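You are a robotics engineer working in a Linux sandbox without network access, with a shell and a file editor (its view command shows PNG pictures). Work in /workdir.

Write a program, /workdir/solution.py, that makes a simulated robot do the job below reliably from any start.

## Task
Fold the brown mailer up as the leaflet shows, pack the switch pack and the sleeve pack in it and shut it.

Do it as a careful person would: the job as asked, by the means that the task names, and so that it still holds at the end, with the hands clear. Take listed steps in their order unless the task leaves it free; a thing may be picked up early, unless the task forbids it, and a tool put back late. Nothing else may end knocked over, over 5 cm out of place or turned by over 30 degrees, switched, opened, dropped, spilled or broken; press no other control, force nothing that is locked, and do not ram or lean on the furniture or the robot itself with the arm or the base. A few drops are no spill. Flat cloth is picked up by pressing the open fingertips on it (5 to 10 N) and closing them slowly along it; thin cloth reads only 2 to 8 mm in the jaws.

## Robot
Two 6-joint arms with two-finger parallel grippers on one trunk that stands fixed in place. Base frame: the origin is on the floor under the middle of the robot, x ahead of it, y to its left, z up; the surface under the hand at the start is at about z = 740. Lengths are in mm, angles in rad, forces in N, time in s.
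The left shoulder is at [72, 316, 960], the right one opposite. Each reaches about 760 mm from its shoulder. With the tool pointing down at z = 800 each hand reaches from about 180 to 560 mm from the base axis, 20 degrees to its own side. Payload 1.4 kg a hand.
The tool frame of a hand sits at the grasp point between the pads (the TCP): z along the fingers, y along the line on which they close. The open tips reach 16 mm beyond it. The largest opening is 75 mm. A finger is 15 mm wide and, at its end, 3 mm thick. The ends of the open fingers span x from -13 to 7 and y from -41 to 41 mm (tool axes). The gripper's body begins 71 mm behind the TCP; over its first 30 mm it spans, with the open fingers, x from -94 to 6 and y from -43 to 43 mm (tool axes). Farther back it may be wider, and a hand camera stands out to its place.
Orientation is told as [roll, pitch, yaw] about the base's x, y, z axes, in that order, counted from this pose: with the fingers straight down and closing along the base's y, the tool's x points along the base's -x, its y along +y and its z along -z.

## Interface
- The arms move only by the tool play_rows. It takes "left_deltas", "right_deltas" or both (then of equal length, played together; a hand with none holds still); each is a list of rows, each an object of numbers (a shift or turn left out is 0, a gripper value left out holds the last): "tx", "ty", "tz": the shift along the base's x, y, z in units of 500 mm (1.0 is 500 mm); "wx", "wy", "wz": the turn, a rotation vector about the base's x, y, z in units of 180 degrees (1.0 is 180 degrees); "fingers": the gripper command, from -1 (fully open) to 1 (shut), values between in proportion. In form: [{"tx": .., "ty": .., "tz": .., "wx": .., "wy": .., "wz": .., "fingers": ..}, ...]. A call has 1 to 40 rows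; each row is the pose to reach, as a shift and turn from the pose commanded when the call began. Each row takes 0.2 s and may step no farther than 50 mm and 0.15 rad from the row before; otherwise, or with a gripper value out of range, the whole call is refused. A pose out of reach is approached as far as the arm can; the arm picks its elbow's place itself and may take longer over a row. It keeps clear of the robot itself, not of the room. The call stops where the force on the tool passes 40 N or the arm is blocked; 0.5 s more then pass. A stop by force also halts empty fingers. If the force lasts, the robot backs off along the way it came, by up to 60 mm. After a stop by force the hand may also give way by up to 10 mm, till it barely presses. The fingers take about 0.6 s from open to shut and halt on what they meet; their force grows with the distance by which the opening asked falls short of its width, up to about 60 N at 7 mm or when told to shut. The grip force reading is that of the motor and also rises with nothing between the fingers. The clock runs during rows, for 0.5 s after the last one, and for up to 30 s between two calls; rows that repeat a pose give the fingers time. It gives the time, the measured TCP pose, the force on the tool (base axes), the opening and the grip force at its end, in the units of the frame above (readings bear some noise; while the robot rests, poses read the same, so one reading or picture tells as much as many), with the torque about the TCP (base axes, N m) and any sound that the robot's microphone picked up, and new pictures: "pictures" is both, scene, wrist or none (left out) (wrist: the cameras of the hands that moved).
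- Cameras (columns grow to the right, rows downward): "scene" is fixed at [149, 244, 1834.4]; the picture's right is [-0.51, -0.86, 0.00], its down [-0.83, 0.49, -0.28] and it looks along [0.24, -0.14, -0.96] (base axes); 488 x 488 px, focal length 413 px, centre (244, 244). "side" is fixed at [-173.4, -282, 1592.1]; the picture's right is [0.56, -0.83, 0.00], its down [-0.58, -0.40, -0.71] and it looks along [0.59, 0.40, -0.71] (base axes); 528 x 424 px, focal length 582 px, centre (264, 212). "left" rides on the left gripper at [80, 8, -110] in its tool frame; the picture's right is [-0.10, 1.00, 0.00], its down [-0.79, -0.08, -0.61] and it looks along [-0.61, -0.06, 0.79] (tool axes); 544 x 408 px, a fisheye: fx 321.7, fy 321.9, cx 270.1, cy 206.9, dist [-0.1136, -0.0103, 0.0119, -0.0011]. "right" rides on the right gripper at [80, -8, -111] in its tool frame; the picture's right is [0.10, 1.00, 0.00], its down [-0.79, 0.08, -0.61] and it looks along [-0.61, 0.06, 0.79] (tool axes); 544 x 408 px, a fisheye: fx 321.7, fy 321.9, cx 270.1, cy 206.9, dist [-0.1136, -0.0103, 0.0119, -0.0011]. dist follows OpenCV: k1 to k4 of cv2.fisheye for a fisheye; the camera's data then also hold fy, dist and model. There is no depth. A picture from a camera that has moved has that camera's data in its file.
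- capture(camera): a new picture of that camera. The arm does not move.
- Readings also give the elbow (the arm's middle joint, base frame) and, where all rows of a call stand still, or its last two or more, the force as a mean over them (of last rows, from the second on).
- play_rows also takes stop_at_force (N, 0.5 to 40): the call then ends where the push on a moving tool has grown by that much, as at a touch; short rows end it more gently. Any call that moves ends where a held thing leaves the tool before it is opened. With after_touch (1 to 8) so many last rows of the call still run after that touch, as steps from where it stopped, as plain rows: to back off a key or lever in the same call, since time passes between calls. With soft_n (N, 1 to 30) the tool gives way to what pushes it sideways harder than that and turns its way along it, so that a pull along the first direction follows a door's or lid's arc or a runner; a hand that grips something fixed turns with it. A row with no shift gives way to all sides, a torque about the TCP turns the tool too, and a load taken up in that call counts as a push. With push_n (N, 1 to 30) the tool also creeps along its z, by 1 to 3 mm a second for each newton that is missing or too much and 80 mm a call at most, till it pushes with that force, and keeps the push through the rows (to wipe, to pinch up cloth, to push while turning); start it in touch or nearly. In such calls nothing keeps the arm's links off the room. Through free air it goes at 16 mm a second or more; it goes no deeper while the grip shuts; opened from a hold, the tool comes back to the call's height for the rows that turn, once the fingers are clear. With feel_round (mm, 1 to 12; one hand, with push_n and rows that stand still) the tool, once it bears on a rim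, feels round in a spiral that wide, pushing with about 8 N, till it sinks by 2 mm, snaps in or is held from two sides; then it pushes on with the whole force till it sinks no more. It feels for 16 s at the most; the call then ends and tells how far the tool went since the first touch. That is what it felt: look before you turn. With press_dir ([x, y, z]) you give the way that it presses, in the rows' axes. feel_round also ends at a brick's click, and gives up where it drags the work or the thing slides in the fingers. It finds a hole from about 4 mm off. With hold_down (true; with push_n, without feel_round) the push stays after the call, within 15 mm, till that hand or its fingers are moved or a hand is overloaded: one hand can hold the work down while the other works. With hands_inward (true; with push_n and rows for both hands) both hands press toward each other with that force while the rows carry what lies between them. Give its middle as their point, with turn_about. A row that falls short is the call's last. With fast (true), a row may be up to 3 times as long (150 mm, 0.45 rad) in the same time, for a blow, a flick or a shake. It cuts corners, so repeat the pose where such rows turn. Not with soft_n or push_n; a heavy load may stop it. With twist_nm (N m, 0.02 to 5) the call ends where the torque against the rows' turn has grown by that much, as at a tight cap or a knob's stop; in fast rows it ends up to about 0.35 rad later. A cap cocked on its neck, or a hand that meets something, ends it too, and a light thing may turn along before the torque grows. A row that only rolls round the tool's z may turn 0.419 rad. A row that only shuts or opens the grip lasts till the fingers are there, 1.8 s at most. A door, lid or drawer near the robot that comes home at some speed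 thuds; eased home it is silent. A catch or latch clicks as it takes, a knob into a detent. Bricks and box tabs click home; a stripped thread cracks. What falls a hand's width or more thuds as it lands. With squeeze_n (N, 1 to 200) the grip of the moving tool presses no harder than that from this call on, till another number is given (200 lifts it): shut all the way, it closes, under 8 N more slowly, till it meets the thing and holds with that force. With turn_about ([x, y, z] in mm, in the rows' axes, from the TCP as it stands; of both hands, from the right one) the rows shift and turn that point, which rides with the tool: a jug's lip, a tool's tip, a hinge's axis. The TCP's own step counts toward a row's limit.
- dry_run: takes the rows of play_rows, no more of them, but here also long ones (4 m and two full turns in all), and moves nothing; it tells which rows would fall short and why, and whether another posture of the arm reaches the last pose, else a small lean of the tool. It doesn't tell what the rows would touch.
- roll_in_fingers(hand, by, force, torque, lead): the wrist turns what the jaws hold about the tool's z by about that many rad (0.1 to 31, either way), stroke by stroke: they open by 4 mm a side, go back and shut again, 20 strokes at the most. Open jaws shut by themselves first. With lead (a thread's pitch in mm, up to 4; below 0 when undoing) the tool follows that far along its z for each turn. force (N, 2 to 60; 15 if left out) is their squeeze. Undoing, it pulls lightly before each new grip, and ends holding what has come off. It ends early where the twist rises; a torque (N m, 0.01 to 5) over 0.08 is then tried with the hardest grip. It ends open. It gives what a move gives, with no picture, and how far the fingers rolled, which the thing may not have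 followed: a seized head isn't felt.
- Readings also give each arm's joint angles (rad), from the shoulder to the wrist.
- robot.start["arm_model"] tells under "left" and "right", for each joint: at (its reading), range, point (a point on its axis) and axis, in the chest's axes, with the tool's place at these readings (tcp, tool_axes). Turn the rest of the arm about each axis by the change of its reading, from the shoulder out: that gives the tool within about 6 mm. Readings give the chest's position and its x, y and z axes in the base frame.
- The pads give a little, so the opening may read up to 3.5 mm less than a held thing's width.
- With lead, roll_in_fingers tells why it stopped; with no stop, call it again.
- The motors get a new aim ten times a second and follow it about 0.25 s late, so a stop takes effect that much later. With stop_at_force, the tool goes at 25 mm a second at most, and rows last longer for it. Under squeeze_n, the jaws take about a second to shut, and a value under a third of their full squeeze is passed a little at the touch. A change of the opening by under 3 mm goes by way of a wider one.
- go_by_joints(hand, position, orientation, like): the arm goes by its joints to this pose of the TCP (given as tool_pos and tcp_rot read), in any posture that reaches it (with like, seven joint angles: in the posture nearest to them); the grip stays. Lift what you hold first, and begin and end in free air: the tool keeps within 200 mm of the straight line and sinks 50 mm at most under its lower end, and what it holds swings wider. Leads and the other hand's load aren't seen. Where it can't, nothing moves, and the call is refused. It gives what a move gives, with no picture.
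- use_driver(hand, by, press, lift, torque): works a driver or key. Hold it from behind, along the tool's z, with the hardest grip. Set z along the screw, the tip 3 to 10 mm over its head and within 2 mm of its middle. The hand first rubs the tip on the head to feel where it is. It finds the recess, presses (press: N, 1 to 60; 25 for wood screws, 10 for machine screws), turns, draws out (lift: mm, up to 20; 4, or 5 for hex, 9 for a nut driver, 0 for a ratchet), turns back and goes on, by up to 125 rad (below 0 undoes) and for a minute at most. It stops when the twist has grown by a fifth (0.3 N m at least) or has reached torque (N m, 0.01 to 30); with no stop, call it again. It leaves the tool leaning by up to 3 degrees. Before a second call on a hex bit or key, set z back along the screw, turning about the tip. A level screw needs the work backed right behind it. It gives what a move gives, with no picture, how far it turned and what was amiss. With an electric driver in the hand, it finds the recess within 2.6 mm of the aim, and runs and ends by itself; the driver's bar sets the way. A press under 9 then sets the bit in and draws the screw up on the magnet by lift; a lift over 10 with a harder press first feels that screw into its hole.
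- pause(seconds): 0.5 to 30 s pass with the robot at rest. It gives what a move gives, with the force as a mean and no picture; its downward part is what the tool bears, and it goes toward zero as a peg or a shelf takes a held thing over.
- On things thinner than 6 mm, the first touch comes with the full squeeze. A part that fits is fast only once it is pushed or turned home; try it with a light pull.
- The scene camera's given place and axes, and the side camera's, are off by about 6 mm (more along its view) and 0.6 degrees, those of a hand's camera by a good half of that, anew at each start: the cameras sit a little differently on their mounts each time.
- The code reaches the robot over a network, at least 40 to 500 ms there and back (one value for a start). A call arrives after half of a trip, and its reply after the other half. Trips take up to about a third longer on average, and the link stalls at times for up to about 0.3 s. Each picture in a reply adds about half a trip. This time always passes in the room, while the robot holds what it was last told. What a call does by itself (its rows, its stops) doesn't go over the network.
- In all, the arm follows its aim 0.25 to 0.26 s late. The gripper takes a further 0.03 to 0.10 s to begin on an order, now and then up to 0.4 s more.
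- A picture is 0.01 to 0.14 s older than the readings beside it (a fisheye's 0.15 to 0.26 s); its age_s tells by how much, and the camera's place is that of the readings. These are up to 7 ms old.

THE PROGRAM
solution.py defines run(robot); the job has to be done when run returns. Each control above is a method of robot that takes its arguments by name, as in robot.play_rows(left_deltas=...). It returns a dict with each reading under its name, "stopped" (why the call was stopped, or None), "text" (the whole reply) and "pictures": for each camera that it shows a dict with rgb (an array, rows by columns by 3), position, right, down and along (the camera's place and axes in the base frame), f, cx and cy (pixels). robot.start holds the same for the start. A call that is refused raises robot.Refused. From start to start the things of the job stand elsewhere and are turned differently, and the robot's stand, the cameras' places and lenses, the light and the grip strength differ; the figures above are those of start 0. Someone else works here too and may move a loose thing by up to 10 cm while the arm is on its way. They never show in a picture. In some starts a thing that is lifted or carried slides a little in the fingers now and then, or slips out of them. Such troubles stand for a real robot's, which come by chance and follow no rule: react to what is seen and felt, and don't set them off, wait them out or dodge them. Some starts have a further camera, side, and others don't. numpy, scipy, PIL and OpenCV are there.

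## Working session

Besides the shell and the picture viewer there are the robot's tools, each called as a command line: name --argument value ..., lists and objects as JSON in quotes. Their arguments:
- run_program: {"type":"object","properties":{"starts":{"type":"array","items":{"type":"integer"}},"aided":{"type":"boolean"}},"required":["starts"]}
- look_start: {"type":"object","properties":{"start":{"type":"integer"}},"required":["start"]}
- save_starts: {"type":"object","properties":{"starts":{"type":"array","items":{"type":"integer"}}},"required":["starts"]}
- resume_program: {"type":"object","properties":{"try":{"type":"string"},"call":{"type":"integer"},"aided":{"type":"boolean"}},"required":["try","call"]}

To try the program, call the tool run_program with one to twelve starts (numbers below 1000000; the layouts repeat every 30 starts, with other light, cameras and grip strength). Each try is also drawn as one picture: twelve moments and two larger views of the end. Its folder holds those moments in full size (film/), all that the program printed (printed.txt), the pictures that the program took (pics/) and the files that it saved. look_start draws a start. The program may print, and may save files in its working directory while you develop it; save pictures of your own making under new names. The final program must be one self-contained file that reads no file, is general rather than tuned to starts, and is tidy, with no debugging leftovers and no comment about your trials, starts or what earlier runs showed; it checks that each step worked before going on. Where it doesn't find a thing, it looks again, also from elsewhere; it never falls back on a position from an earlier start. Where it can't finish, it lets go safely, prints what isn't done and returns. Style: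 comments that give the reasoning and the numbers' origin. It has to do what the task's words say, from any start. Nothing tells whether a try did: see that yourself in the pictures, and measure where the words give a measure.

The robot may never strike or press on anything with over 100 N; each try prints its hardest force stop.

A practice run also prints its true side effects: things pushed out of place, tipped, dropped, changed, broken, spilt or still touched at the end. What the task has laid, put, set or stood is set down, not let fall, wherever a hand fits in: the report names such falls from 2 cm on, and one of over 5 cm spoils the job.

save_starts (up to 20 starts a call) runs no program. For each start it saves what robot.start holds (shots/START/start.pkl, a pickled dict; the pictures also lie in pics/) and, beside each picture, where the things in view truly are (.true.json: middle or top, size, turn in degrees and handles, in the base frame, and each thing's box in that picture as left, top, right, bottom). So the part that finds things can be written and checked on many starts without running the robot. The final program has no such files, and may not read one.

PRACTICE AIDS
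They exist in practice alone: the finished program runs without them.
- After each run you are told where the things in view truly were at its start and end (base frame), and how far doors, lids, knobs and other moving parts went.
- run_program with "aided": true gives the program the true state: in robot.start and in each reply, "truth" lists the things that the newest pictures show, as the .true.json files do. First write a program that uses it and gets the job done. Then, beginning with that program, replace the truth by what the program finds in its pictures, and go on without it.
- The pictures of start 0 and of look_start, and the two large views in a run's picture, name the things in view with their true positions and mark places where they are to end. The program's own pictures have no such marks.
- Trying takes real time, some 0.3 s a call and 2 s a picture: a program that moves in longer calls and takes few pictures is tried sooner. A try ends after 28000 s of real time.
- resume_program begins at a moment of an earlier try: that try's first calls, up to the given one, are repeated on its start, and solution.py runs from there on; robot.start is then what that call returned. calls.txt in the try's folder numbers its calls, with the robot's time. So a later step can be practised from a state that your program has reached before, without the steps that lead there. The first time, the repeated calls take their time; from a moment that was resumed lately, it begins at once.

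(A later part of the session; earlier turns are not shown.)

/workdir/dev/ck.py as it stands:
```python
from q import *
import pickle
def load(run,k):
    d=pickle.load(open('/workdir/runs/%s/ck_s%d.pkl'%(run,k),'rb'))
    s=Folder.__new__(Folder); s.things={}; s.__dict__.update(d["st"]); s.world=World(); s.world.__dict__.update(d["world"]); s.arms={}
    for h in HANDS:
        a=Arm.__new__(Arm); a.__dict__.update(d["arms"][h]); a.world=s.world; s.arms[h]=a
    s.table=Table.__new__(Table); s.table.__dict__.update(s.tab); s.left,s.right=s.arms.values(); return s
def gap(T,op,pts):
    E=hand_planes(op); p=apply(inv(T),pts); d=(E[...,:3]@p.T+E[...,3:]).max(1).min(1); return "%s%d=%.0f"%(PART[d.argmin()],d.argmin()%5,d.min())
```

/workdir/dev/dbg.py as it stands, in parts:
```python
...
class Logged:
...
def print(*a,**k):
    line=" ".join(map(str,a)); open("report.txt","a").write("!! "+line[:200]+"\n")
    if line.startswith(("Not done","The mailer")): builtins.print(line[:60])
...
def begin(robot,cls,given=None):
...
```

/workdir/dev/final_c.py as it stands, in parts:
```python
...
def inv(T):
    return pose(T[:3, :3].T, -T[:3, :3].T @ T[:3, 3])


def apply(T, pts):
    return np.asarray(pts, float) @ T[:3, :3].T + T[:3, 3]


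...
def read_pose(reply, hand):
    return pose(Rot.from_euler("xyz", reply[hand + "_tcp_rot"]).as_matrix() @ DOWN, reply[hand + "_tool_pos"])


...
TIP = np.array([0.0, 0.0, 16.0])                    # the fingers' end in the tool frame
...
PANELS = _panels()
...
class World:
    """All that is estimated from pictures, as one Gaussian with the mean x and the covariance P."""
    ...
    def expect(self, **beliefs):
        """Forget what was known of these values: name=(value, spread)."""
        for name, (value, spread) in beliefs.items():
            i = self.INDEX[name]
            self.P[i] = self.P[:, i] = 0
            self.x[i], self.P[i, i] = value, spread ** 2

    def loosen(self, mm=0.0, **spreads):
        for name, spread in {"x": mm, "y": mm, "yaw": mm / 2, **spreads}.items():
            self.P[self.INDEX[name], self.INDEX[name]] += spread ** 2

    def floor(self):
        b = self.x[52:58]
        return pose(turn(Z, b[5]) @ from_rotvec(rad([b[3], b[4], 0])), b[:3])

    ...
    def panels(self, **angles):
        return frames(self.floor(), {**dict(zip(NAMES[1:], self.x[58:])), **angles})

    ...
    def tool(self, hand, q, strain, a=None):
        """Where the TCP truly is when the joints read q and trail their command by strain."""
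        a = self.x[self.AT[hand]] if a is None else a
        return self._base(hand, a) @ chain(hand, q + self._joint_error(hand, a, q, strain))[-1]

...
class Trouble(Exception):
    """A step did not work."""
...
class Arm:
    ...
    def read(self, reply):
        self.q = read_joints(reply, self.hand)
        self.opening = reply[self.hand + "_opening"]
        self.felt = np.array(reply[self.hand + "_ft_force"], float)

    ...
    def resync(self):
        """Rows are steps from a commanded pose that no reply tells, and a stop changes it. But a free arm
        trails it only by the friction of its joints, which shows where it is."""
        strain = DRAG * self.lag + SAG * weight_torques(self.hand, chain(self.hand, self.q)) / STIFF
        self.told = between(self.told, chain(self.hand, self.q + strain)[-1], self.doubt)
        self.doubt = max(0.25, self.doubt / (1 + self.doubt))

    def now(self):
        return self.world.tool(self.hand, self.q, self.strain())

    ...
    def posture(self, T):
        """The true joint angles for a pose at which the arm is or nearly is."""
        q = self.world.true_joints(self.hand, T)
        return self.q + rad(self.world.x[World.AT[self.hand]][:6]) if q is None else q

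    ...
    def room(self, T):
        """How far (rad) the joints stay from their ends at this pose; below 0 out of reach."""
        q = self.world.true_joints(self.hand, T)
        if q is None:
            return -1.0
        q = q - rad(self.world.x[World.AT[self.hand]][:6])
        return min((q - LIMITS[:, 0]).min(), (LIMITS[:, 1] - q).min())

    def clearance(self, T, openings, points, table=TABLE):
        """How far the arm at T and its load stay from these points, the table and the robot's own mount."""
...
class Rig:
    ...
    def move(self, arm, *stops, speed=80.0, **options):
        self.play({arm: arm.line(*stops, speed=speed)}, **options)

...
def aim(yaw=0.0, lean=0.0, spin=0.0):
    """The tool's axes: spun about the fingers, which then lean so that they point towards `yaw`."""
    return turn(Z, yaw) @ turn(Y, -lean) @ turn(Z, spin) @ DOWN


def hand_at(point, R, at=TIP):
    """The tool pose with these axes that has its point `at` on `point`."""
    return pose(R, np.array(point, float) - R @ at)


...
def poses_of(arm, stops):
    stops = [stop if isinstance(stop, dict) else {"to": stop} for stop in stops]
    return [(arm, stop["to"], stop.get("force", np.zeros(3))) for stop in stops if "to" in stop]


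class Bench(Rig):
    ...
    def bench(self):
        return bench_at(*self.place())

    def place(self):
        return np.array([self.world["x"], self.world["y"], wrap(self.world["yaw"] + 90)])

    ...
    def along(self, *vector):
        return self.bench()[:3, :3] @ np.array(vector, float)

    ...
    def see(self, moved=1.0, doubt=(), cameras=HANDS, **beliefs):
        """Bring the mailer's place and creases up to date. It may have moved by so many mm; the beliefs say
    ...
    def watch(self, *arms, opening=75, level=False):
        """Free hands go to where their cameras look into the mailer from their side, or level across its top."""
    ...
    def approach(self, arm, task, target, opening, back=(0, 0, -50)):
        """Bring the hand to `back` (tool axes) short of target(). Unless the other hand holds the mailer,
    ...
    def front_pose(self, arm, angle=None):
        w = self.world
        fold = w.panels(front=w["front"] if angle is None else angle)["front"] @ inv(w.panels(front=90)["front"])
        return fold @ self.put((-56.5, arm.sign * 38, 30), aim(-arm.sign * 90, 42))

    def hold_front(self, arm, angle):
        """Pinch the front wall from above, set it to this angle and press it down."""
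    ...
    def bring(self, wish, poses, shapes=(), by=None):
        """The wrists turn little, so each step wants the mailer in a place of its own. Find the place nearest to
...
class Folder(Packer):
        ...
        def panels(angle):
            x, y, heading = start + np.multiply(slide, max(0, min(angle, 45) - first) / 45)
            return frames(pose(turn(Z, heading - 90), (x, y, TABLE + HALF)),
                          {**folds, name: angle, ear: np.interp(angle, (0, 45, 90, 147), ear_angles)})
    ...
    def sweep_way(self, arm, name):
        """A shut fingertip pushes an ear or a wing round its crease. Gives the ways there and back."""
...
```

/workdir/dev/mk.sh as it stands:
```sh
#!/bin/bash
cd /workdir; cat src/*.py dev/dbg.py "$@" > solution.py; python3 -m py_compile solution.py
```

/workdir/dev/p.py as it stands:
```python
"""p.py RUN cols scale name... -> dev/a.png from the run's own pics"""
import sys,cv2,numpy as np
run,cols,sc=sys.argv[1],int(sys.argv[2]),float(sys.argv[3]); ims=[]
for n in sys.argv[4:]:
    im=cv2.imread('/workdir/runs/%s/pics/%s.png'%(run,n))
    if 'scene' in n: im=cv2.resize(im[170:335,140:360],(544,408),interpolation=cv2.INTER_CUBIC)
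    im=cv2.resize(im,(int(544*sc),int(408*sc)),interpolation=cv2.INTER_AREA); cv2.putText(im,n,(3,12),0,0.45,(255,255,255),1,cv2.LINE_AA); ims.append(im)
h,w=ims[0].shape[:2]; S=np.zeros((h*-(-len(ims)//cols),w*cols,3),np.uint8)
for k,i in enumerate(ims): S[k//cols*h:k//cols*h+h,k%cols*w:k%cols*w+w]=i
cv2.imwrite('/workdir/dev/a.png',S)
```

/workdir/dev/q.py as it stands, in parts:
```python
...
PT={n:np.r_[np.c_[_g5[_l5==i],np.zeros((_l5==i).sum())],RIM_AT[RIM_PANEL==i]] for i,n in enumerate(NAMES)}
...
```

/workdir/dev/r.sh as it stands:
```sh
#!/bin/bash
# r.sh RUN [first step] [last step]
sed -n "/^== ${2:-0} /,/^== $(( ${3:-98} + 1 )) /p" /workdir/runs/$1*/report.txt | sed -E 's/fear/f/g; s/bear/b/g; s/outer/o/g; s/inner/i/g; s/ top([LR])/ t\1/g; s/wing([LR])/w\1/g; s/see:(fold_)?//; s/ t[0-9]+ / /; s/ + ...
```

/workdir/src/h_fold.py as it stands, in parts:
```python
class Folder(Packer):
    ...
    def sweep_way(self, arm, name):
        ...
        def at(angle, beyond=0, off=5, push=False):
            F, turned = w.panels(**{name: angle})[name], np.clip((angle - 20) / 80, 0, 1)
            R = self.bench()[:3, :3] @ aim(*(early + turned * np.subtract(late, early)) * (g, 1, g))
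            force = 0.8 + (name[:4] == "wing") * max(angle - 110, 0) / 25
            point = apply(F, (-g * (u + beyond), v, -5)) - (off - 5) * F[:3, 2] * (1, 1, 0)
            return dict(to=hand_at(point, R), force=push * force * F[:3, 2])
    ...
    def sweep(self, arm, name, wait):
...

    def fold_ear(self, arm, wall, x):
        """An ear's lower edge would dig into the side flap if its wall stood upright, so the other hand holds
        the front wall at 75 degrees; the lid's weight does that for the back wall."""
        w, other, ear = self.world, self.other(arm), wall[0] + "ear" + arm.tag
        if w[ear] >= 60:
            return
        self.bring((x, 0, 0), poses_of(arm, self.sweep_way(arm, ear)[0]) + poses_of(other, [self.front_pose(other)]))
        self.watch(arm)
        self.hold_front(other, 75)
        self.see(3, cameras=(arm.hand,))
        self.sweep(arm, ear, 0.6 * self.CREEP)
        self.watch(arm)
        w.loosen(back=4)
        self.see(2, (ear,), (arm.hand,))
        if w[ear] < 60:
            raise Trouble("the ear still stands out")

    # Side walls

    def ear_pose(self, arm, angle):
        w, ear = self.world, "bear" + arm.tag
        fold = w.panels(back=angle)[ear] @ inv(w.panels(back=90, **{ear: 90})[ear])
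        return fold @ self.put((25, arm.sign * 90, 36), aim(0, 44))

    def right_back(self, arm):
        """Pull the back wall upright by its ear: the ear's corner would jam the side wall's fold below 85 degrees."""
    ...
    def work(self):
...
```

resume_program --try "104_start166" --call 272 --aided true

```text
start 166: the program ran to its end; ended at 661 s after 11 calls; force stops 0; side effects: sm box front is still touched; sm box right front ear is still touched; picture: runs/107_start166/film.png
truly, at the start (base frame, mm): brown mailer middle [485.0, 55.0, 742.0], turned 30.0 degrees; switch pack middle [375.0, -273.0, 749.0], turned -75.0 degrees; brown mailer inside top [483.0, 58.0, 743.0], turned 30.0 degrees; sleeve pack middle [466.0, 409.0, 748.0], turned -170.0 degrees; brown mailer left inner wall middle [319.0, -40.0, 742.0], turned to -0.0 degrees (shut 90.0, open 0.0); brown mailer left wall top middle [348.0, -24.0, 742.0], turned to -0.0 degrees (shut 90.0, open 0.0); brown mailer left outer wall middle [377.0, -7.0, 742.0], turned to -0.0 degrees (shut 90.0, open 0.0); brown mailer left front ear middle [428.0, -77.0, 742.0], turned to -0.0 degrees (shut 90.0, open 0.0); brown mailer left back ear middle [342.0, 72.0, 742.0], turned to -0.0 degrees (shut 90.0, open 0.0); brown mailer front wall middle [528.0, -21.0, 742.0], turned to -0.0 degrees (shut 90.0, open 0.0); brown mailer left lid wing middle [308.0, 153.0, 742.0], turned to -0.0 degrees (shut 90.0, open 0.0); brown mailer back wall middle [441.0, 130.0, 742.0], turned to -0.0 degrees (shut 90.0, open 0.0); brown mailer tuck flap middle [358.0, 275.0, 741.0], turned to 0.0 degrees (shut 90.0, open 0.0); brown mailer lid middle [399.0, 204.0, 742.0], turned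 to 0.0 degrees (shut 90.0, open 0.0); brown mailer right front ear middle [627.0, 38.0, 742.0], turned to -0.0 degrees (shut 90.0, open 0.0); brown mailer right outer wall middle [592.0, 116.0, 742.0], turned to -0.0 degrees (shut 90.0, open 0.0)
truly, at the end (base frame, mm): brown mailer middle [421.0, -7.0, 742.0], turned -91.0 degrees; switch pack middle [389.0, -375.0, 749.0], turned -1.0 degrees; brown mailer inside top [425.0, -7.0, 743.0], turned -91.0 degrees; sleeve pack middle [466.0, 409.0, 748.0], turned -170.0 degrees; brown mailer right front ear middle [388.0, -94.0, 771.0], turned to 95.7 degrees (shut 90.0, open 0.0); brown mailer left front ear middle [391.0, 81.0, 771.0], turned to 94.0 degrees (shut 90.0, open 0.0); brown mailer front wall middle [365.0, -6.0, 772.0], turned to 90.1 degrees (shut 90.0, open 0.0); brown mailer right outer wall middle [419.0, -131.0, 742.0], turned to 0.0 degrees (shut 90.0, open 0.0); brown mailer right back ear middle [455.0, -107.0, 772.0], turned to 67.1 degrees (shut 90.0, open 0.0); brown mailer right wall top middle [419.0, -165.0, 743.0], turned to 24.3 degrees (shut 90.0, open 0.0); brown mailer right inner wall middle [418.0, -195.0, 757.0], turned to 1.1 degrees (shut 90.0, open 0.0); brown mailer left back ear middle [456.0, 85.0, 772.0], turned to 83.5 degrees (shut 90.0, open 0.0); brown mailer left outer wall middle [423.0, 117.0, 742.0], turned to 0.0 degrees (shut 90.0, open 0.0); brown mailer right lid wing middle [482.0, -113.0, 858.0], turned to -0.7 degrees (shut 90.0, open 0.0); brown mailer back wall middle [479.0, -8.0, 772.0], turned to 87.0 degrees (shut 90.0, open 0.0); brown mailer left wall top middle [424.0, 151.0, 742.0], turned to -0.1 degrees (shut 90.0, open 0.0)
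truly, parts that move: brown mailer left inner wall turns from 90 (shut) to 0 (open) degrees: -0 at the start, -0 to 1 on the way, 0.1 at the end; brown mailer left wall top turns from 90 (shut) to 0 (open) degrees: -0 at the start, -0.8 to -0 on the way, -0.1 at the end; brown mailer left outer wall turns from 90 (shut) to 0 (open) degrees: -0 at the start, -0.2 to 2.1 on the way, 0 at the end; brown mailer left front ear turns from 90 (shut) to 0 (open) degrees: -0 at the start, -24.7 to 157.7 on the way, 94 at the end; brown mailer left back ear turns from 90 (shut) to 0 (open) degrees: -0 at the start, -23.7 to 140.8 on the way, 83.5 at the end; brown mailer front wall turns from 90 (shut) to 0 (open) degrees: -0 at the start, -0.1 to 147.9 on the way, 90.1 at the end; brown mailer left lid wing turns from 90 (shut) to 0 (open) degrees: -0 at the start, -42.8 to 0.2 on the way, -19.1 at the end; brown mailer back wall turns from 90 (shut) to 0 (open) degrees: -0 at the start, -0.1 to 146.5 on the way, 87 at the end
held [436.5, -105.1, 783.0] [0.06, -0.752, 0.178] [4.0, 0.2, 3.2] 2.0 {'M': (423.0, -6.0, 741.0, -90.0, 0), 'back': 89.8, 'bearR': 77.3, 'bearL': 83.5, 'lid': -0.1, 'outerR': 0.0, 'outerL': 0.0, 'front': 89.8}
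open [431.8, -108.1, 780.1] [0.04, -0.731, 0.19] [3.2, 0.6, 2.0] 29.6 {'M': (423.0, -6.0, 742.0, -90.0, 0), 'back': 87.2, 'bearR': 67.1, 'bearL': 83.5, 'lid': -0.1, 'outerR': 0.0, 'outerL': 0.0, 'front': 89.9}
away [382.9, -116.9, 792.1] [0.0, -0.649, 0.232] [3.5, 0.4, -1.8] 29.6 {'M': (421.0, -7.0, 742.0, -91.0, 0), 'back': 87.0, 'bearR': 67.1, 'bearL': 83.5, 'lid': -0.1, 'outerR': 0.0, 'outerL': 0.0, 'front': 90.0}
later [381.4, -117.3, 791.9] [0.0, -0.648, 0.234] [2.0, 0.5, -1.5] 29.6 {'M': (421.0, -7.0, 742.0, -91.0, 0), 'back': 87.0, 'bearR': 67.1, 'bearL': 83.5, 'lid': -0.1, 'outerR': 0.0, 'outerL': 0.0, 'front': 90.1}
```

```bash
cd /workdir/dev; python3 - <<'E'
import glob,pickle,numpy as np,re
from q import World,wrap,apply
rows=[]
for d in sorted(glob.glob('/workdir/runs/09[3-9]*/')+glob.glob('/workdir/runs/10[0-5]*/')):
    try: f=open(d+'shots.pkl','rb')
    except: continue
    recs=[]
    while True:
        try: r=pickle.load(f)
        except Exception: break
        r.pop('views'); recs.append(r)
    for i,r in enumerate(recs[:-1]):
        u=r.get('st',{}).get('unsure') or ()
        if r['tag']=='top' and len(u)==1 and 'ear' in u[0]:
            n=recs[i+1]; e=u[0]
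            W=[]
            for q in (r,n):
                w=World(); w.__dict__.update(q['world']); W.append(w)
            g=1 if e[-1]=='L' else -1; p=(-g*90,56 if e[0]=='b' else -56,0)
            sh=np.linalg.norm(apply(W[0].floor(),p)-apply(W[1].floor(),p))
            a=r['full']['left' if g>0 else 'right']; now=r['arms']['left' if g>0 else 'right'][0]
            miss=np.linalg.norm(apply(now,(0,0,16))-apply(a['goal'],(0,0,16)))
            wall='back' if e[0]=='b' else 'front'
            rows.append((e,n['truth'].get(e,np.nan),r['truth'].get(e,np.nan),sh,miss,W[0][wall],r['truth'].get(wall,np.nan),W[1][e],d[14:-1]))
for e in ('bearL','fearL','bearR','fearR'):
    R=sorted([r for r in rows if r[0]==e],key=lambda r:r[1]); A=np.array([r[1:8] for r in R])
    print(e,len(R),'median',np.nanmedian(A,0).round(1),'shift p90/max',np.percentile(A[:,2],[90,100]).round(1),'miss',np.percentile(A[:,3],[90,100]).round(1))
    for r in R[:5]+sorted(R,key=lambda r:-r[3])[:2]: print('   ',np.round(r[1:8],1),r[8])
E
grep -l "springs open\|does not go down\|mm thick" ../runs/09*/report.txt ../runs/10*/report.txt ../runs/09*/printed.txt ../runs/10*/printed.txt
```

```text
bearL 38 median [ 86.3 144.1   0.6   3.9  77.   73.1  85.4] shift p90/max [1.7 3.1] miss [4.6 5.1]
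    [ 83.4 139.8   1.8   3.4  78.   69.9  86.8] 103_start150
    [ 83.7 139.9   0.8   3.3  76.8  71.6  84.8] 103_start149
    [ 84.  141.3   2.2   4.6  75.7  72.1  86.7] 100_start130
    [ 84.1 140.9   0.    3.3  78.4  72.2  86. ] 094_start125
    [ 84.2 141.3   1.1   4.6  76.7  70.5  85.4] 103_start152
    [ 86.5 145.3   3.1   4.2  77.5  73.1  85.5] 103_start153
    [ 85.  142.2   2.6   2.7  77.2  72.1  84.7] 100_start131
fearL 38 median [ 93.2 155.1   1.3   3.2  75.8  74.9  86.9] shift p90/max [2.4 3.5] miss [4.1 4.5]
    [ 91.5 151.5   0.5   2.8  75.8  75.1  85.6] 099_start109
    [ 91.6 152.4   1.5   2.9  76.   75.2  86.8] 099_start103
    [ 91.8 152.5   1.6   3.7  75.1  74.9  86.6] 094_start125
    [ 91.8 152.2   1.1   2.1  76.5  75.8  87. ] 099_start104
    [ 91.9 152.8   1.4   4.1  75.8  74.6  86.5] 103_start155
    [ 95.7 158.8   3.5   2.7  75.   74.3  86.8] 099_start90
    [ 97.8 162.8   2.9   3.   74.7  74.   87.3] 100_start112
bearR 39 median [ 86.7 144.7   1.    5.5  74.5  73.   87.2] shift p90/max [2.  2.5] miss [6.8 7.8]
    [ 82.3 137.3   1.5   6.5  75.5  72.1  85.3] 100_start132
    [ 84.  140.6   1.1   5.5  74.4  73.   86.7] 103_start146
    [ 84.2 140.7   1.6   5.4  75.7  73.   86.8] 100_start116
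    [ 84.4 141.1   0.3   5.4  74.7  72.6  86.5] 103_start154
    [ 84.5 141.5   0.8   6.   74.6  72.   86.6] 103_start153
    [ 85.8 143.7   2.5   3.3  75.1  72.8  87.5] 100_start113
    [ 86.9 145.3   2.4   6.8  74.7  74.8  88.4] 103_start148
fearR 39 median [ 92.5 153.7   1.    2.9  75.4  75.   87.2] shift p90/max [1.5 2.1] miss [3.8 4.8]
    [ 89.4 148.2   0.5   1.8  75.4  75.3  88.4] 099_start104
    [ 90.1 149.7   1.    1.6  75.6  75.2  88.6] 094_start125
    [ 90.3 150.5   0.3   4.1  75.1  74.8  87.6] 100_start108
    [ 90.7 149.8   0.9   2.9  75.6  75.5  87.9] 103_start154
    [ 90.9 150.6   1.3   3.2  75.5  75.1  88. ] 099_start103
    [ 92.  152.5   2.1   3.7  75.   74.8  86.2] 103_start140
    [ 92.5 153.7   1.9   4.   75.5  74.7  85.8] 103_start153
../runs/092_start119/printed.txt
../runs/104_start166/printed.txt
```

```bash
cd /workdir; sed -n 196,227p runs/104_start166/calls.txt | tr '\n' ';'; python3 dev/p.py 104_start166 3 1 229_left 236_scene 237_left 241_scene 245_right 255_scene; bash dev/r.sh 105_start166 9 11
```

```text
196 451.1 s capture;197 452.2 s play_rows;198 453.7 s play_rows;199 453.8 s capture;200 458.3 s play_rows;201 463.0 s play_rows;202 475.6 s pause;203 477.3 s play_rows;204 480.6 s play_rows;205 480.7 s capture;206 481.0 s capture;207 484.2 s play_rows;208 489.2 s play_rows;209 491.3 s play_rows;210 491.4 s capture;211 497.1 s play_rows;212 497.3 s capture;213 497.6 s capture;214 497.8 s capture;215 500.0 s play_rows;216 504.4 s play_rows;217 504.5 s capture;218 506.6 s play_rows;219 508.4 s play_rows;220 509.9 s play_rows;221 510.0 s capture;222 515.3 s play_rows;223 521.1 s play_rows;224 533.8 s pause;225 535.8 s play_rows;226 540.3 s play_rows;227 540.5 s capture;== 9 fold the left front ear
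218 drag 0.90 423,-2,0 e(-4,4,0) 
225 ear 0.92 422,-1,0 e(-5,4,0) 
229 top L (-42,64,31) m(-1,2,-1) op0.3 422,-1,0 e(-5,4,0) fL=156
233 ear 0.93 422,0,0 e(-5,5,0) fL=94/87
ck 234 t522
== 10 fold the right back ear
243 ear 0.93 423,-1,0 e(-4,5,0) fL=94/87
247 top R (44,-68,33) m(2,-7,1) op0.1 423,-1,0 e(-4,4,0) bR=146
251 ear 0.95 423,-1,1 e(-4,4,1) bR=87 fL=94/86
ck 252 t573
== 11 fold the right front ear
256 ear 0.95 422,-1,1 e(-5,4,1) fL=94/86
260 top R (-42,-63,30) m(-1,-2,-2) op0.0 422,-1,1 e(-5,4,1) fR=156
264 ear 0.96 423,-1,1 e(-4,4,1) fL=94/85 fR=94/86
ck 265 t603
== 12 fold the right side wall
```

View /workdir/dev/a.png

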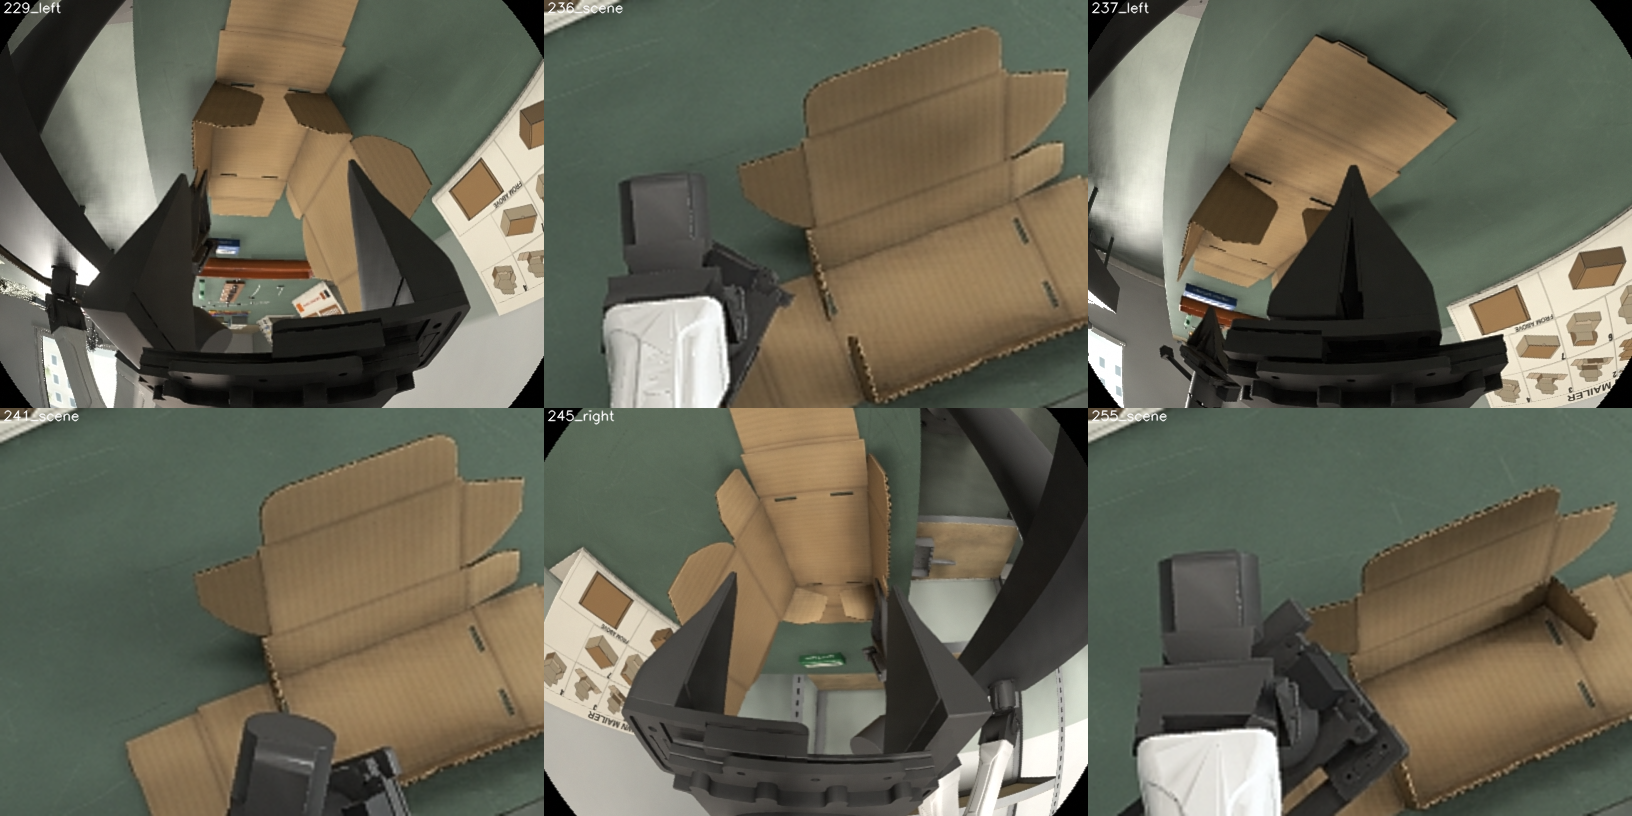

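```bash
cd /workdir; cat > dev/x2.py <<'E'
def run(robot):
    robot=Logged(robot); r=robot.start
    builtins.print({k:r[k] for k in r if k.startswith(("left_","right_")) and "elbow" not in k})
    for c in ("scene","left","right"): robot.capture(camera=c)
    builtins.print({k:(round(v,1) if k!="M" else v) for k,v in robot.truth.items()})
E
bash dev/mk.sh dev/x2.py
```

```text
(no output)
```

resume_program --try "104_start166" --call 222 --aided true

```text
start 166: the program ran to its end; ended at 516 s after 3 calls; force stops 0; side effects: sm box front is still touched; picture: runs/108_start166/film.png
truly, at the start (base frame, mm): brown mailer middle [485.0, 55.0, 742.0], turned 30.0 degrees; switch pack middle [375.0, -273.0, 749.0], turned -75.0 degrees; brown mailer inside top [483.0, 58.0, 743.0], turned 30.0 degrees; sleeve pack middle [466.0, 409.0, 748.0], turned -170.0 degrees; brown mailer left inner wall middle [319.0, -40.0, 742.0], turned to -0.0 degrees (shut 90.0, open 0.0); brown mailer left wall top middle [348.0, -24.0, 742.0], turned to -0.0 degrees (shut 90.0, open 0.0); brown mailer left outer wall middle [377.0, -7.0, 742.0], turned to -0.0 degrees (shut 90.0, open 0.0); brown mailer left front ear middle [428.0, -77.0, 742.0], turned to -0.0 degrees (shut 90.0, open 0.0); brown mailer left back ear middle [342.0, 72.0, 742.0], turned to -0.0 degrees (shut 90.0, open 0.0); brown mailer front wall middle [528.0, -21.0, 742.0], turned to -0.0 degrees (shut 90.0, open 0.0); brown mailer left lid wing middle [308.0, 153.0, 742.0], turned to -0.0 degrees (shut 90.0, open 0.0); brown mailer back wall middle [441.0, 130.0, 742.0], turned to -0.0 degrees (shut 90.0, open 0.0); brown mailer tuck flap middle [358.0, 275.0, 741.0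], turned to 0.0 degrees (shut 90.0, open 0.0); brown mailer lid middle [399.0, 204.0, 742.0], turned to 0.0 degrees (shut 90.0, open 0.0); brown mailer right front ear middle [627.0, 38.0, 742.0], turned to -0.0 degrees (shut 90.0, open 0.0); brown mailer right outer wall middle [592.0, 116.0, 742.0], turned to -0.0 degrees (shut 90.0, open 0.0)
truly, at the end (base frame, mm): brown mailer middle [393.0, -11.0, 742.0], turned -91.0 degrees; switch pack middle [389.0, -375.0, 749.0], turned -1.0 degrees; brown mailer inside top [397.0, -11.0, 743.0], turned -91.0 degrees; sleeve pack middle [466.0, 409.0, 748.0], turned -170.0 degrees; brown mailer left front ear middle [354.0, 78.0, 776.0], turned to 94.2 degrees (shut 90.0, open 0.0); brown mailer front wall middle [329.0, -10.0, 771.0], turned to 75.3 degrees (shut 90.0, open 0.0); brown mailer right back ear middle [462.0, -126.0, 768.0], turned to -11.3 degrees (shut 90.0, open 0.0); brown mailer left outer wall middle [395.0, 113.0, 742.0], turned to 0.1 degrees (shut 90.0, open 0.0); brown mailer right lid wing middle [484.0, -116.0, 853.0], turned to 0.9 degrees (shut 90.0, open 0.0); brown mailer left back ear middle [436.0, 81.0, 777.0], turned to 83.6 degrees (shut 90.0, open 0.0); brown mailer right wall top middle [391.0, -169.0, 742.0], turned to -0.2 degrees (shut 90.0, open 0.0); brown mailer right inner wall middle [391.0, -202.0, 742.0], turned to 0.2 degrees (shut 90.0, open 0.0); brown mailer right outer wall middle [392.0, -135.0, 742.0], turned to 0.0 degrees (shut 90.0, open 0.0); brown mailer left wall top middle [395.0, 147.0, 742.0], turned to -0.1 degrees (shut 90.0, open 0.0); brown mailer back wall middle [459.0, -12.0, 771.0], turned to 72.1 degrees (shut 90.0, open 0.0); brown mailer left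 inner wall middle [395.0, 180.0, 742.0], turned to 0.1 degrees (shut 90.0, open 0.0)
truly, parts that move: brown mailer left inner wall turns from 90 (shut) to 0 (open) degrees: -0 at the start, -0 to 1 on the way, 0.1 at the end; brown mailer left wall top turns from 90 (shut) to 0 (open) degrees: -0 at the start, -0.8 to -0 on the way, -0.1 at the end; brown mailer left outer wall turns from 90 (shut) to 0 (open) degrees: -0 at the start, -0.2 to 2.1 on the way, 0.1 at the end; brown mailer left front ear turns from 90 (shut) to 0 (open) degrees: -0 at the start, -24.7 to 157.7 on the way, 94.2 at the end; brown mailer left back ear turns from 90 (shut) to 0 (open) degrees: -0 at the start, -23.7 to 140.8 on the way, 83.6 at the end; brown mailer front wall turns from 90 (shut) to 0 (open) degrees: -0 at the start, -0.1 to 147.9 on the way, 75.3 at the end; brown mailer left lid wing turns from 90 (shut) to 0 (open) degrees: -0 at the start, -42.8 to 0.2 on the way, -19.1 at the end; brown mailer back wall turns from 90 (shut) to 0 (open) degrees: -0 at the start, -0.1 to 146.5 on the way, 72.1 at the end
{'left_tool_pos': [317.6, 27.7, 790.8], 'left_tcp_rot': [0.389, -0.749, -1.824], 'left_ft_force': [-1.4, 1.0, 9.3], 'left_ft_torque': [-0.15, -0.11, -0.02], 'left_opening': 2.2, 'left_finger_force': 59.4, 'left_joint angles': [0.716, 0.351, 0.0, 2.519, -0.469, 1.166, -0.794], 'right_tool_pos': [506.8, -190.9, 777.3], 'right_tcp_rot': [0.908, 0.03, -0.12], 'right_ft_force': [-6.6, 1.6, 2.3], 'right_ft_torque': [-0.06, -0.06, -0.01], 'right_opening': 0.0, 'right_finger_force': 45.5, 'right_joint angles': [-0.056, 1.107, 0.0, 1.227, 0.756, 0.665, 0.105]}
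{'M': (393.0, -11.0, 742.0, -91.0, 0), 'fearL': 94.2, 'front': 75.3, 'bearR': -11.3, 'outerL': 0.1, 'wingR': 0.9, 'bearL': 83.6, 'innerR': 0.2, 'topR': -0.2, 'outerR': 0.0, 'topL': -0.1, 'back': 72.1, 'innerL': 0.1}
```

resume_program --try "104_start166" --call 223 --aided true

```text
start 166: the program ran to its end; ended at 522 s after 3 calls; force stops 0; side effects: sm box front is still touched; sm box right back ear is still touched; picture: runs/109_start166/film.png
truly, at the start (base frame, mm): brown mailer middle [485.0, 55.0, 742.0], turned 30.0 degrees; switch pack middle [375.0, -273.0, 749.0], turned -75.0 degrees; brown mailer inside top [483.0, 58.0, 743.0], turned 30.0 degrees; sleeve pack middle [466.0, 409.0, 748.0], turned -170.0 degrees; brown mailer left inner wall middle [319.0, -40.0, 742.0], turned to -0.0 degrees (shut 90.0, open 0.0); brown mailer left wall top middle [348.0, -24.0, 742.0], turned to -0.0 degrees (shut 90.0, open 0.0); brown mailer left outer wall middle [377.0, -7.0, 742.0], turned to -0.0 degrees (shut 90.0, open 0.0); brown mailer left front ear middle [428.0, -77.0, 742.0], turned to -0.0 degrees (shut 90.0, open 0.0); brown mailer left back ear middle [342.0, 72.0, 742.0], turned to -0.0 degrees (shut 90.0, open 0.0); brown mailer front wall middle [528.0, -21.0, 742.0], turned to -0.0 degrees (shut 90.0, open 0.0); brown mailer left lid wing middle [308.0, 153.0, 742.0], turned to -0.0 degrees (shut 90.0, open 0.0); brown mailer back wall middle [441.0, 130.0, 742.0], turned to -0.0 degrees (shut 90.0, open 0.0); brown mailer tuck flap middle [358.0, 275.0, 741.0], turned to 0.0 degrees (shut 90.0, open 0.0); brown mailer lid middle [399.0, 204.0, 742.0], turned to 0.0 degrees (shut 90.0, open 0.0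); brown mailer right front ear middle [627.0, 38.0, 742.0], turned to -0.0 degrees (shut 90.0, open 0.0); brown mailer right outer wall middle [592.0, 116.0, 742.0], turned to -0.0 degrees (shut 90.0, open 0.0)
truly, at the end (base frame, mm): brown mailer middle [401.0, -1.0, 742.0], turned -86.0 degrees; switch pack middle [389.0, -375.0, 749.0], turned -1.0 degrees; brown mailer inside top [405.0, 0.0, 743.0], turned -86.0 degrees; sleeve pack middle [466.0, 409.0, 748.0], turned -170.0 degrees; brown mailer right back ear middle [440.0, -79.0, 771.0], turned to 110.9 degrees (shut 90.0, open 0.0); brown mailer left front ear middle [356.0, 85.0, 776.0], turned to 94.2 degrees (shut 90.0, open 0.0); brown mailer front wall middle [337.0, -5.0, 771.0], turned to 76.0 degrees (shut 90.0, open 0.0); brown mailer right outer wall middle [409.0, -124.0, 742.0], turned to 0.3 degrees (shut 90.0, open 0.0); brown mailer right wall top middle [412.0, -158.0, 742.0], turned to -0.2 degrees (shut 90.0, open 0.0); brown mailer right front ear middle [343.0, -120.0, 769.0], turned to -4.5 degrees (shut 90.0, open 0.0); brown mailer right lid wing middle [467.0, -101.0, 858.0], turned to -0.7 degrees (shut 90.0, open 0.0); brown mailer back wall middle [458.0, 3.0, 772.0], turned to 88.7 degrees (shut 90.0, open 0.0); brown mailer left outer wall middle [393.0, 123.0, 742.0], turned to 0.8 degrees (shut 90.0, open 0.0); brown mailer left back ear middle [427.0, 94.0, 771.0], turned to 83.6 degrees (shut 90.0, open 0.0); brown mailer right inner wall middle [414.0, -191.0, 742.0], turned to 0.2 degrees (shut 90.0, open 0.0); brown mailer lid middle [460.0, 3.0, 857.0], turned to -0.2 degrees (shut 90.0, open 0.0)
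truly, parts that move: brown mailer left inner wall turns from 90 (shut) to 0 (open) degrees: -0 at the start, -0 to 0.1 on the way, 0.1 at the end; brown mailer left wall top turns from 90 (shut) to 0 (open) degrees: -0 at the start, -0.1 to -0 on the way, -0.1 at the end; brown mailer left outer wall turns from 90 (shut) to 0 (open) degrees: -0 at the start, -0 to 0.8 on the way, 0.8 at the end; brown mailer left front ear turns from 90 (shut) to 0 (open) degrees: -0 at the start, -0 to 94.2 on the way, 94.2 at the end; brown mailer left back ear turns from 90 (shut) to 0 (open) degrees: -0 at the start, -0 to 83.6 on the way, 83.6 at the end; brown mailer front wall turns from 90 (shut) to 0 (open) degrees: -0 at the start, -0 to 76 on the way, 76 at the end; brown mailer left lid wing turns from 90 (shut) to 0 (open) degrees: -0 at the start, -0 to -0 on the way, -0 at the end; brown mailer back wall turns from 90 (shut) to 0 (open) degrees: -0 at the start, -0 to 88.9 on the way, 88.7 at the end
{'left_tool_pos': [321.1, 30.9, 791.1], 'left_tcp_rot': [0.366, -0.752, -1.759], 'left_ft_force': [-1.2, 2.1, 9.4], 'left_mean force': [-0.76, 1.71, 9.11], 'left_ft_torque': [-0.54, -0.04, 0.41], 'left_opening': 2.0, 'left_finger_force': 59.2, 'left_joint angles': [0.709, 0.349, 0.0, 2.517, -0.469, 1.187, -0.752], 'right_tool_pos': [423.7, -83.0, 775.7], 'right_tcp_rot': [0.56, -0.606, -0.513], 'right_ft_force': [-1.9, -2.5, 0.6], 'right_mean force': [-1.96, -3.48, 1.37], 'right_ft_torque': [-0.05, -0.01, -0.08], 'right_opening': 0.0, 'right_finger_force': 45.3, 'right_joint angles': [0.52, 0.517, 0.0, 2.36, -0.525, 1.714, 0.794]}
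{'M': (401.0, -1.0, 742.0, -86.0, 0), 'bearR': 110.8, 'fearL': 94.2, 'front': 76.0, 'outerR': 0.3, 'topR': -0.2, 'fearR': -4.5, 'wingR': -0.7, 'back': 88.7, 'outerL': 0.8, 'bearL': 83.6, 'innerR': 0.2, 'lid': -0.2}
```

```bash
cd /workdir/dev; python3 - <<'E'
from ck import *
s=load('105_start166',10); w=s.world; R=s.right
w['x'],w['y'],w['yaw']=393-4,-11+4.5,-91; w['back']=72.1; w['bearR']=-11.3
there,back=s.sweep_way(R,'bearR')
B=inv(s.bench())
for q in ([-0.056, 1.107, 1.227, 0.756, 0.665, 0.105],[0.52, 0.517, 2.36, -0.525, 1.714, 0.794]):
    T=w.tool('right',np.array(q),np.zeros(6)); print('actual',apply(B@T,TIP))
for t,a in zip(there,[-11,-11,*np.linspace(-11.3,150,12),150]):
    F=w.panels(bearR=a,wingR=0.9)
    print('%4d'%a,apply(B@t['to'],TIP),*[n+':'+gap(t['to'],0,apply(F[n],PT[n])) for n in ('bearR','wingR','lid','back','tuck')],R.posture(t['to']))
print(PANELS['bearR'],PANELS['wingR'])
E
cd ..; ls runs/108_start166/pics runs/109_start166/pics | tail -20 | tr '\n' ' '
```

```text
actual [ 116.98 -163.43   20.98]
actual [ 43.13 -69.52  27.49]
 -11 [ 112.29 -163.55   19.36] bearR:f+0=29 wingR:body0=47 lid:f-0=83 back:f+0=50 tuck:body0=124 [-0.05  1.1   1.29  0.69  0.7   0.1 ]
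 -11 [ 103.9  -119.42   22.06] bearR:f+0=17 wingR:body0=17 lid:f+0=50 back:f+0=31 tuck:body0=94 [0.05 1.05 1.4  0.53 0.71 0.25]
 -11 [  75.72 -124.32   22.12] bearR:f+0=-2 wingR:body0=21 lid:f+0=55 back:f+0=25 tuck:body0=99 [0.04 0.96 1.59 0.44 0.71 0.24]
   3 [  67.08 -126.22   24.91] bearR:f+0=-2 wingR:body0=23 lid:f+0=55 back:f+0=25 tuck:body0=98 [0.04 0.93 1.64 0.42 0.71 0.23]
  18 [  58.27 -125.77   27.76] bearR:f+0=-1 wingR:body0=23 lid:f+0=54 back:f+0=27 tuck:body0=96 [0.04 0.89 1.69 0.4  0.71 0.24]
  32 [  49.85 -122.99   30.48] bearR:f+0=-0 wingR:body0=24 lid:f+0=50 back:f+0=26 tuck:body0=90 [0.06 0.76 1.95 0.07 0.77 0.36]
  47 [  42.37 -118.06   32.9 ] bearR:f+0=-0 wingR:body0=25 lid:f+0=45 back:f+0=25 tuck:body0=80 [ 0.1   0.64  2.18 -0.25  0.89  0.49]
  62 [  36.32 -111.3    34.85] bearR:f+0=0 wingR:f+4=32 lid:f+0=38 back:f+0=28 tuck:body0=68 [ 0.18  0.55  2.35 -0.47  1.07  0.58]
  76 [  32.1  -103.15   36.21] bearR:f+0=0 wingR:f+4=40 lid:f+0=40 back:f+0=30 tuck:body0=56 [ 0.28  0.49  2.46 -0.6   1.29  0.64]
  91 [ 29.99 -94.14  36.89] bearR:f+0=1 wingR:f+0=43 lid:f+0=41 back:f+0=31 tuck:body0=50 [ 0.41  0.46  2.49 -0.63  1.54  0.7 ]
 106 [ 30.1  -84.87  36.85] bearR:f+0=2 wingR:f+0=45 lid:f+0=41 back:f+0=30 tuck:f+4=51 [ 0.49  0.45  2.47 -0.59  1.69  0.73]
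 120 [ 32.45 -75.92  36.09] bearR:f+0=3 wingR:f+0=44 lid:f+0=39 back:f+0=27 tuck:f+4=48 [ 0.51  0.47  2.44 -0.58  1.7   0.75]
 135 [ 36.88 -67.9   34.65] bearR:f+0=3 wingR:f+4=40 lid:f+0=35 back:f+0=23 tuck:f+4=44 [ 0.53  0.49  2.4  -0.57  1.71  0.76]
 150 [ 43.09 -61.31  32.64] bearR:f+0=3 wingR:f+4=36 lid:f+0=31 back:f+0=17 tuck:f+4=39 [ 0.54  0.52  2.36 -0.55  1.72  0.76]
 150 [ 43.09 -61.31  32.64] bearR:f+0=3 wingR:f+4=36 lid:f+0=31 back:f+0=17 tuck:f+4=39 [ 0.54  0.52  2.36 -0.55  1.72  0.76]
('back', (90, 0), array([-0., -1., -0.]), [(90, 59.7), (138, 59.7), (142.3, 64), (142.3, 100), (117.5, 114), (90, 115.8)]) ('lid', (82, 0), array([-0., -1., -0.]), [(82, 121), (93, 123), (105, 130), (117, 142.3), (134, 166), (134, 202), (82, 221)])
runs/108_start166/pics: 264_scene.json 264_scene.png 265_left.json 265_left.png 266_right.json 266_right.png  runs/109_start166/pics: 266_scene.json 266_scene.png 267_left.json 267_left.png 268_right.json 268_right.png 
```

```bash
cd /workdir/dev; cat ed.py; python3 - <<'E'
p='/workdir/src/h_fold.py'; s=open(p).read()
def sub(a,b):
    global s
    assert s.count(a)==1,a
    s=s.replace(a,b)
sub('''            F, turned = w.panels(**{name: angle})[name], np.clip((angle - 20) / 80, 0, 1)
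''','''            turned = np.clip((angle - 20) / 80, 0, 1)
            # An ear rises as it turns. A tip that rose less would drag the loose back wall upright, so it rises more.
            wall = w["back"] + (name[:4] == "bear") * turned * (69 - w["back"])
            F = w.panels(back=wall, **{name: angle})[name]
''')
a=s.index('    def fold_ear(self'); b=s.index('    # Side walls')
s=s[:a]+'''    def lean_back(self, arm):
        """Push the back wall outwards, to where the lid's weight then keeps it."""
        g, w = arm.sign, self.world

        def at(angle, off):
            point = apply(w.panels(back=angle)["back"], (-g * 48, 104, off))
            return hand_at(point, self.bench()[:3, :3] @ aim(-g * 15, 42, g * 25))
        self.approach(arm, "back wall", lambda: at(88, 12), 0, (0, 0, -15))
        self.move(arm, at(88, 5), dict(to=at(68, 4), force=self.along(4, 0, 0)), dict(rows=3), at(88, 12), speed=30)
        w.expect(back=(72, 3))

    def fold_ear(self, arm, wall, x):
        """An ear's lower edge would dig into the side flap if its wall stood upright, so the other hand holds
        the front wall at 75 degrees; the lid's weight does that for the back wall."""
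        w, other, ear = self.world, self.other(arm), wall[0] + "ear" + arm.tag
        self.bring((x, 0, 0), poses_of(arm, self.sweep_way(arm, ear)[0]) + poses_of(other, [self.front_pose(other)]))
        self.watch(arm)
        self.hold_front(other, 75)
        self.see(3, cameras=(arm.hand,))
        if wall == "back" and (self.tries or w["back"] > 81):
            self.lean_back(arm)
        before = self.place()
        self.sweep(arm, ear, 0.6 * self.CREEP)
        self.watch(arm)
        w.loosen(back=4)
        self.see(2, (ear,), (arm.hand,))
        if w[ear] < 60:
            raise Trouble("the ear still stands out")
        # With card behind it, a folded ear's angle hardly shows. But a clean sweep shifts the blank by under 4 mm.
        if self.tries < 2 and (w[wall] > 81 or np.linalg.norm((self.place() - before)[:2]) > 6):
            raise Trouble("the ear has caught on its way round")

'''+s[b:]
open(p,'w').write(s)
E
python3 - <<'E'
from ck import *
for k,a in ((10,'right'),(8,'left')):
    s=load('105_start166',k); w=s.world; arm=s.arms[a]; g=arm.sign; w['x'],w['y'],w['yaw']=405,0,-90
    o=s.other(arm); oth=other(o.hand,s.front_pose(o,75),2)
    for ang,off in ((88,27),(88,12),(88,5),(68,4)):
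        T=hand_at(apply(w.panels(back=ang)["back"], (-g * 48, 104, off)), s.bench()[:3, :3] @ aim(-g * 15, 42, g * 25))
        F=w.panels(back=ang,**{'bear'+arm.tag:90})
        print(a,ang,off,round(arm.room(T),2),*[n+':'+gap(T,0,apply(F[n],PT[n])) for n in ('bear'+arm.tag,'lid','back','tuck','front')],round(arm.clearance(T,[0],oth)))
E
cat > x2.py <<'E'
UPTO=13; SNAP={"lean_back","latch"}
def run(robot):
    s,_=begin(robot,Folder,"/workdir/runs/105_start166/ck_s10.pkl"); w=s.world
    for h,a in s.arms.items():
        a.task=None; a.force=np.zeros(3); a.lag=np.zeros(6); a.trim=np.zeros(6); a.told=read_pose(robot.start,h); a.doubt=1; a.resync(); a.goal=a.now()
    w.expect(x=(399,8),y=(3,8),yaw=(-87,3),back=(80,6),bearR=(86,6),front=(75,4))
    s.see(8,("bearR",))
    s.work()
E
bash mk.sh dev/x2.py
```

```text
def sub(f,*pairs):
    f='/workdir/'+(f if '/' in f else 'src/'+f); s=open(f).read()
    for a,b in zip(pairs[::2],pairs[1::2]):
        assert s.count(a)==1,(f,a,s.count(a)); s=s.replace(a,b)
    open(f,'w').write(s)
def cut(f,a,b,new):
    f='/workdir/'+(f if '/' in f else 'src/'+f); s=open(f).read(); i=s.index(a); j=s.index(b,i+1) if b else len(s); open(f,'w').write(s[:i]+new+s[j:])
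right 88 27 0.9 bearR:f-0=33 lid:f+4=10 back:f+0=21 tuck:f+3=6 front:cam3=35 46
right 88 12 0.96 bearR:f-0=33 lid:f+4=-1 back:f+0=8 tuck:body0=-1 front:cam3=25 45
right 88 5 0.99 bearR:f-1=32 lid:body0=-5 back:f+0=1 tuck:body0=-5 front:cam3=21 45
right 68 4 1.06 bearR:f-3=24 lid:f+0=7 back:f+0=2 tuck:f+4=26 front:cam3=10 43
left 88 27 0.86 bearL:f+0=33 lid:f-4=10 back:f+0=21 tuck:f-3=5 front:cam3=34 46
left 88 12 0.91 bearL:f+0=33 lid:f-4=-1 back:f+0=8 tuck:body0=-1 front:cam3=24 45
left 88 5 0.94 bearL:f+1=32 lid:body0=-5 back:f+0=2 tuck:body0=-5 front:cam3=20 45
left 68 4 1.0 bearL:f+3=24 lid:f-0=7 back:f+0=2 tuck:f+4=25 front:cam3=9 43
```

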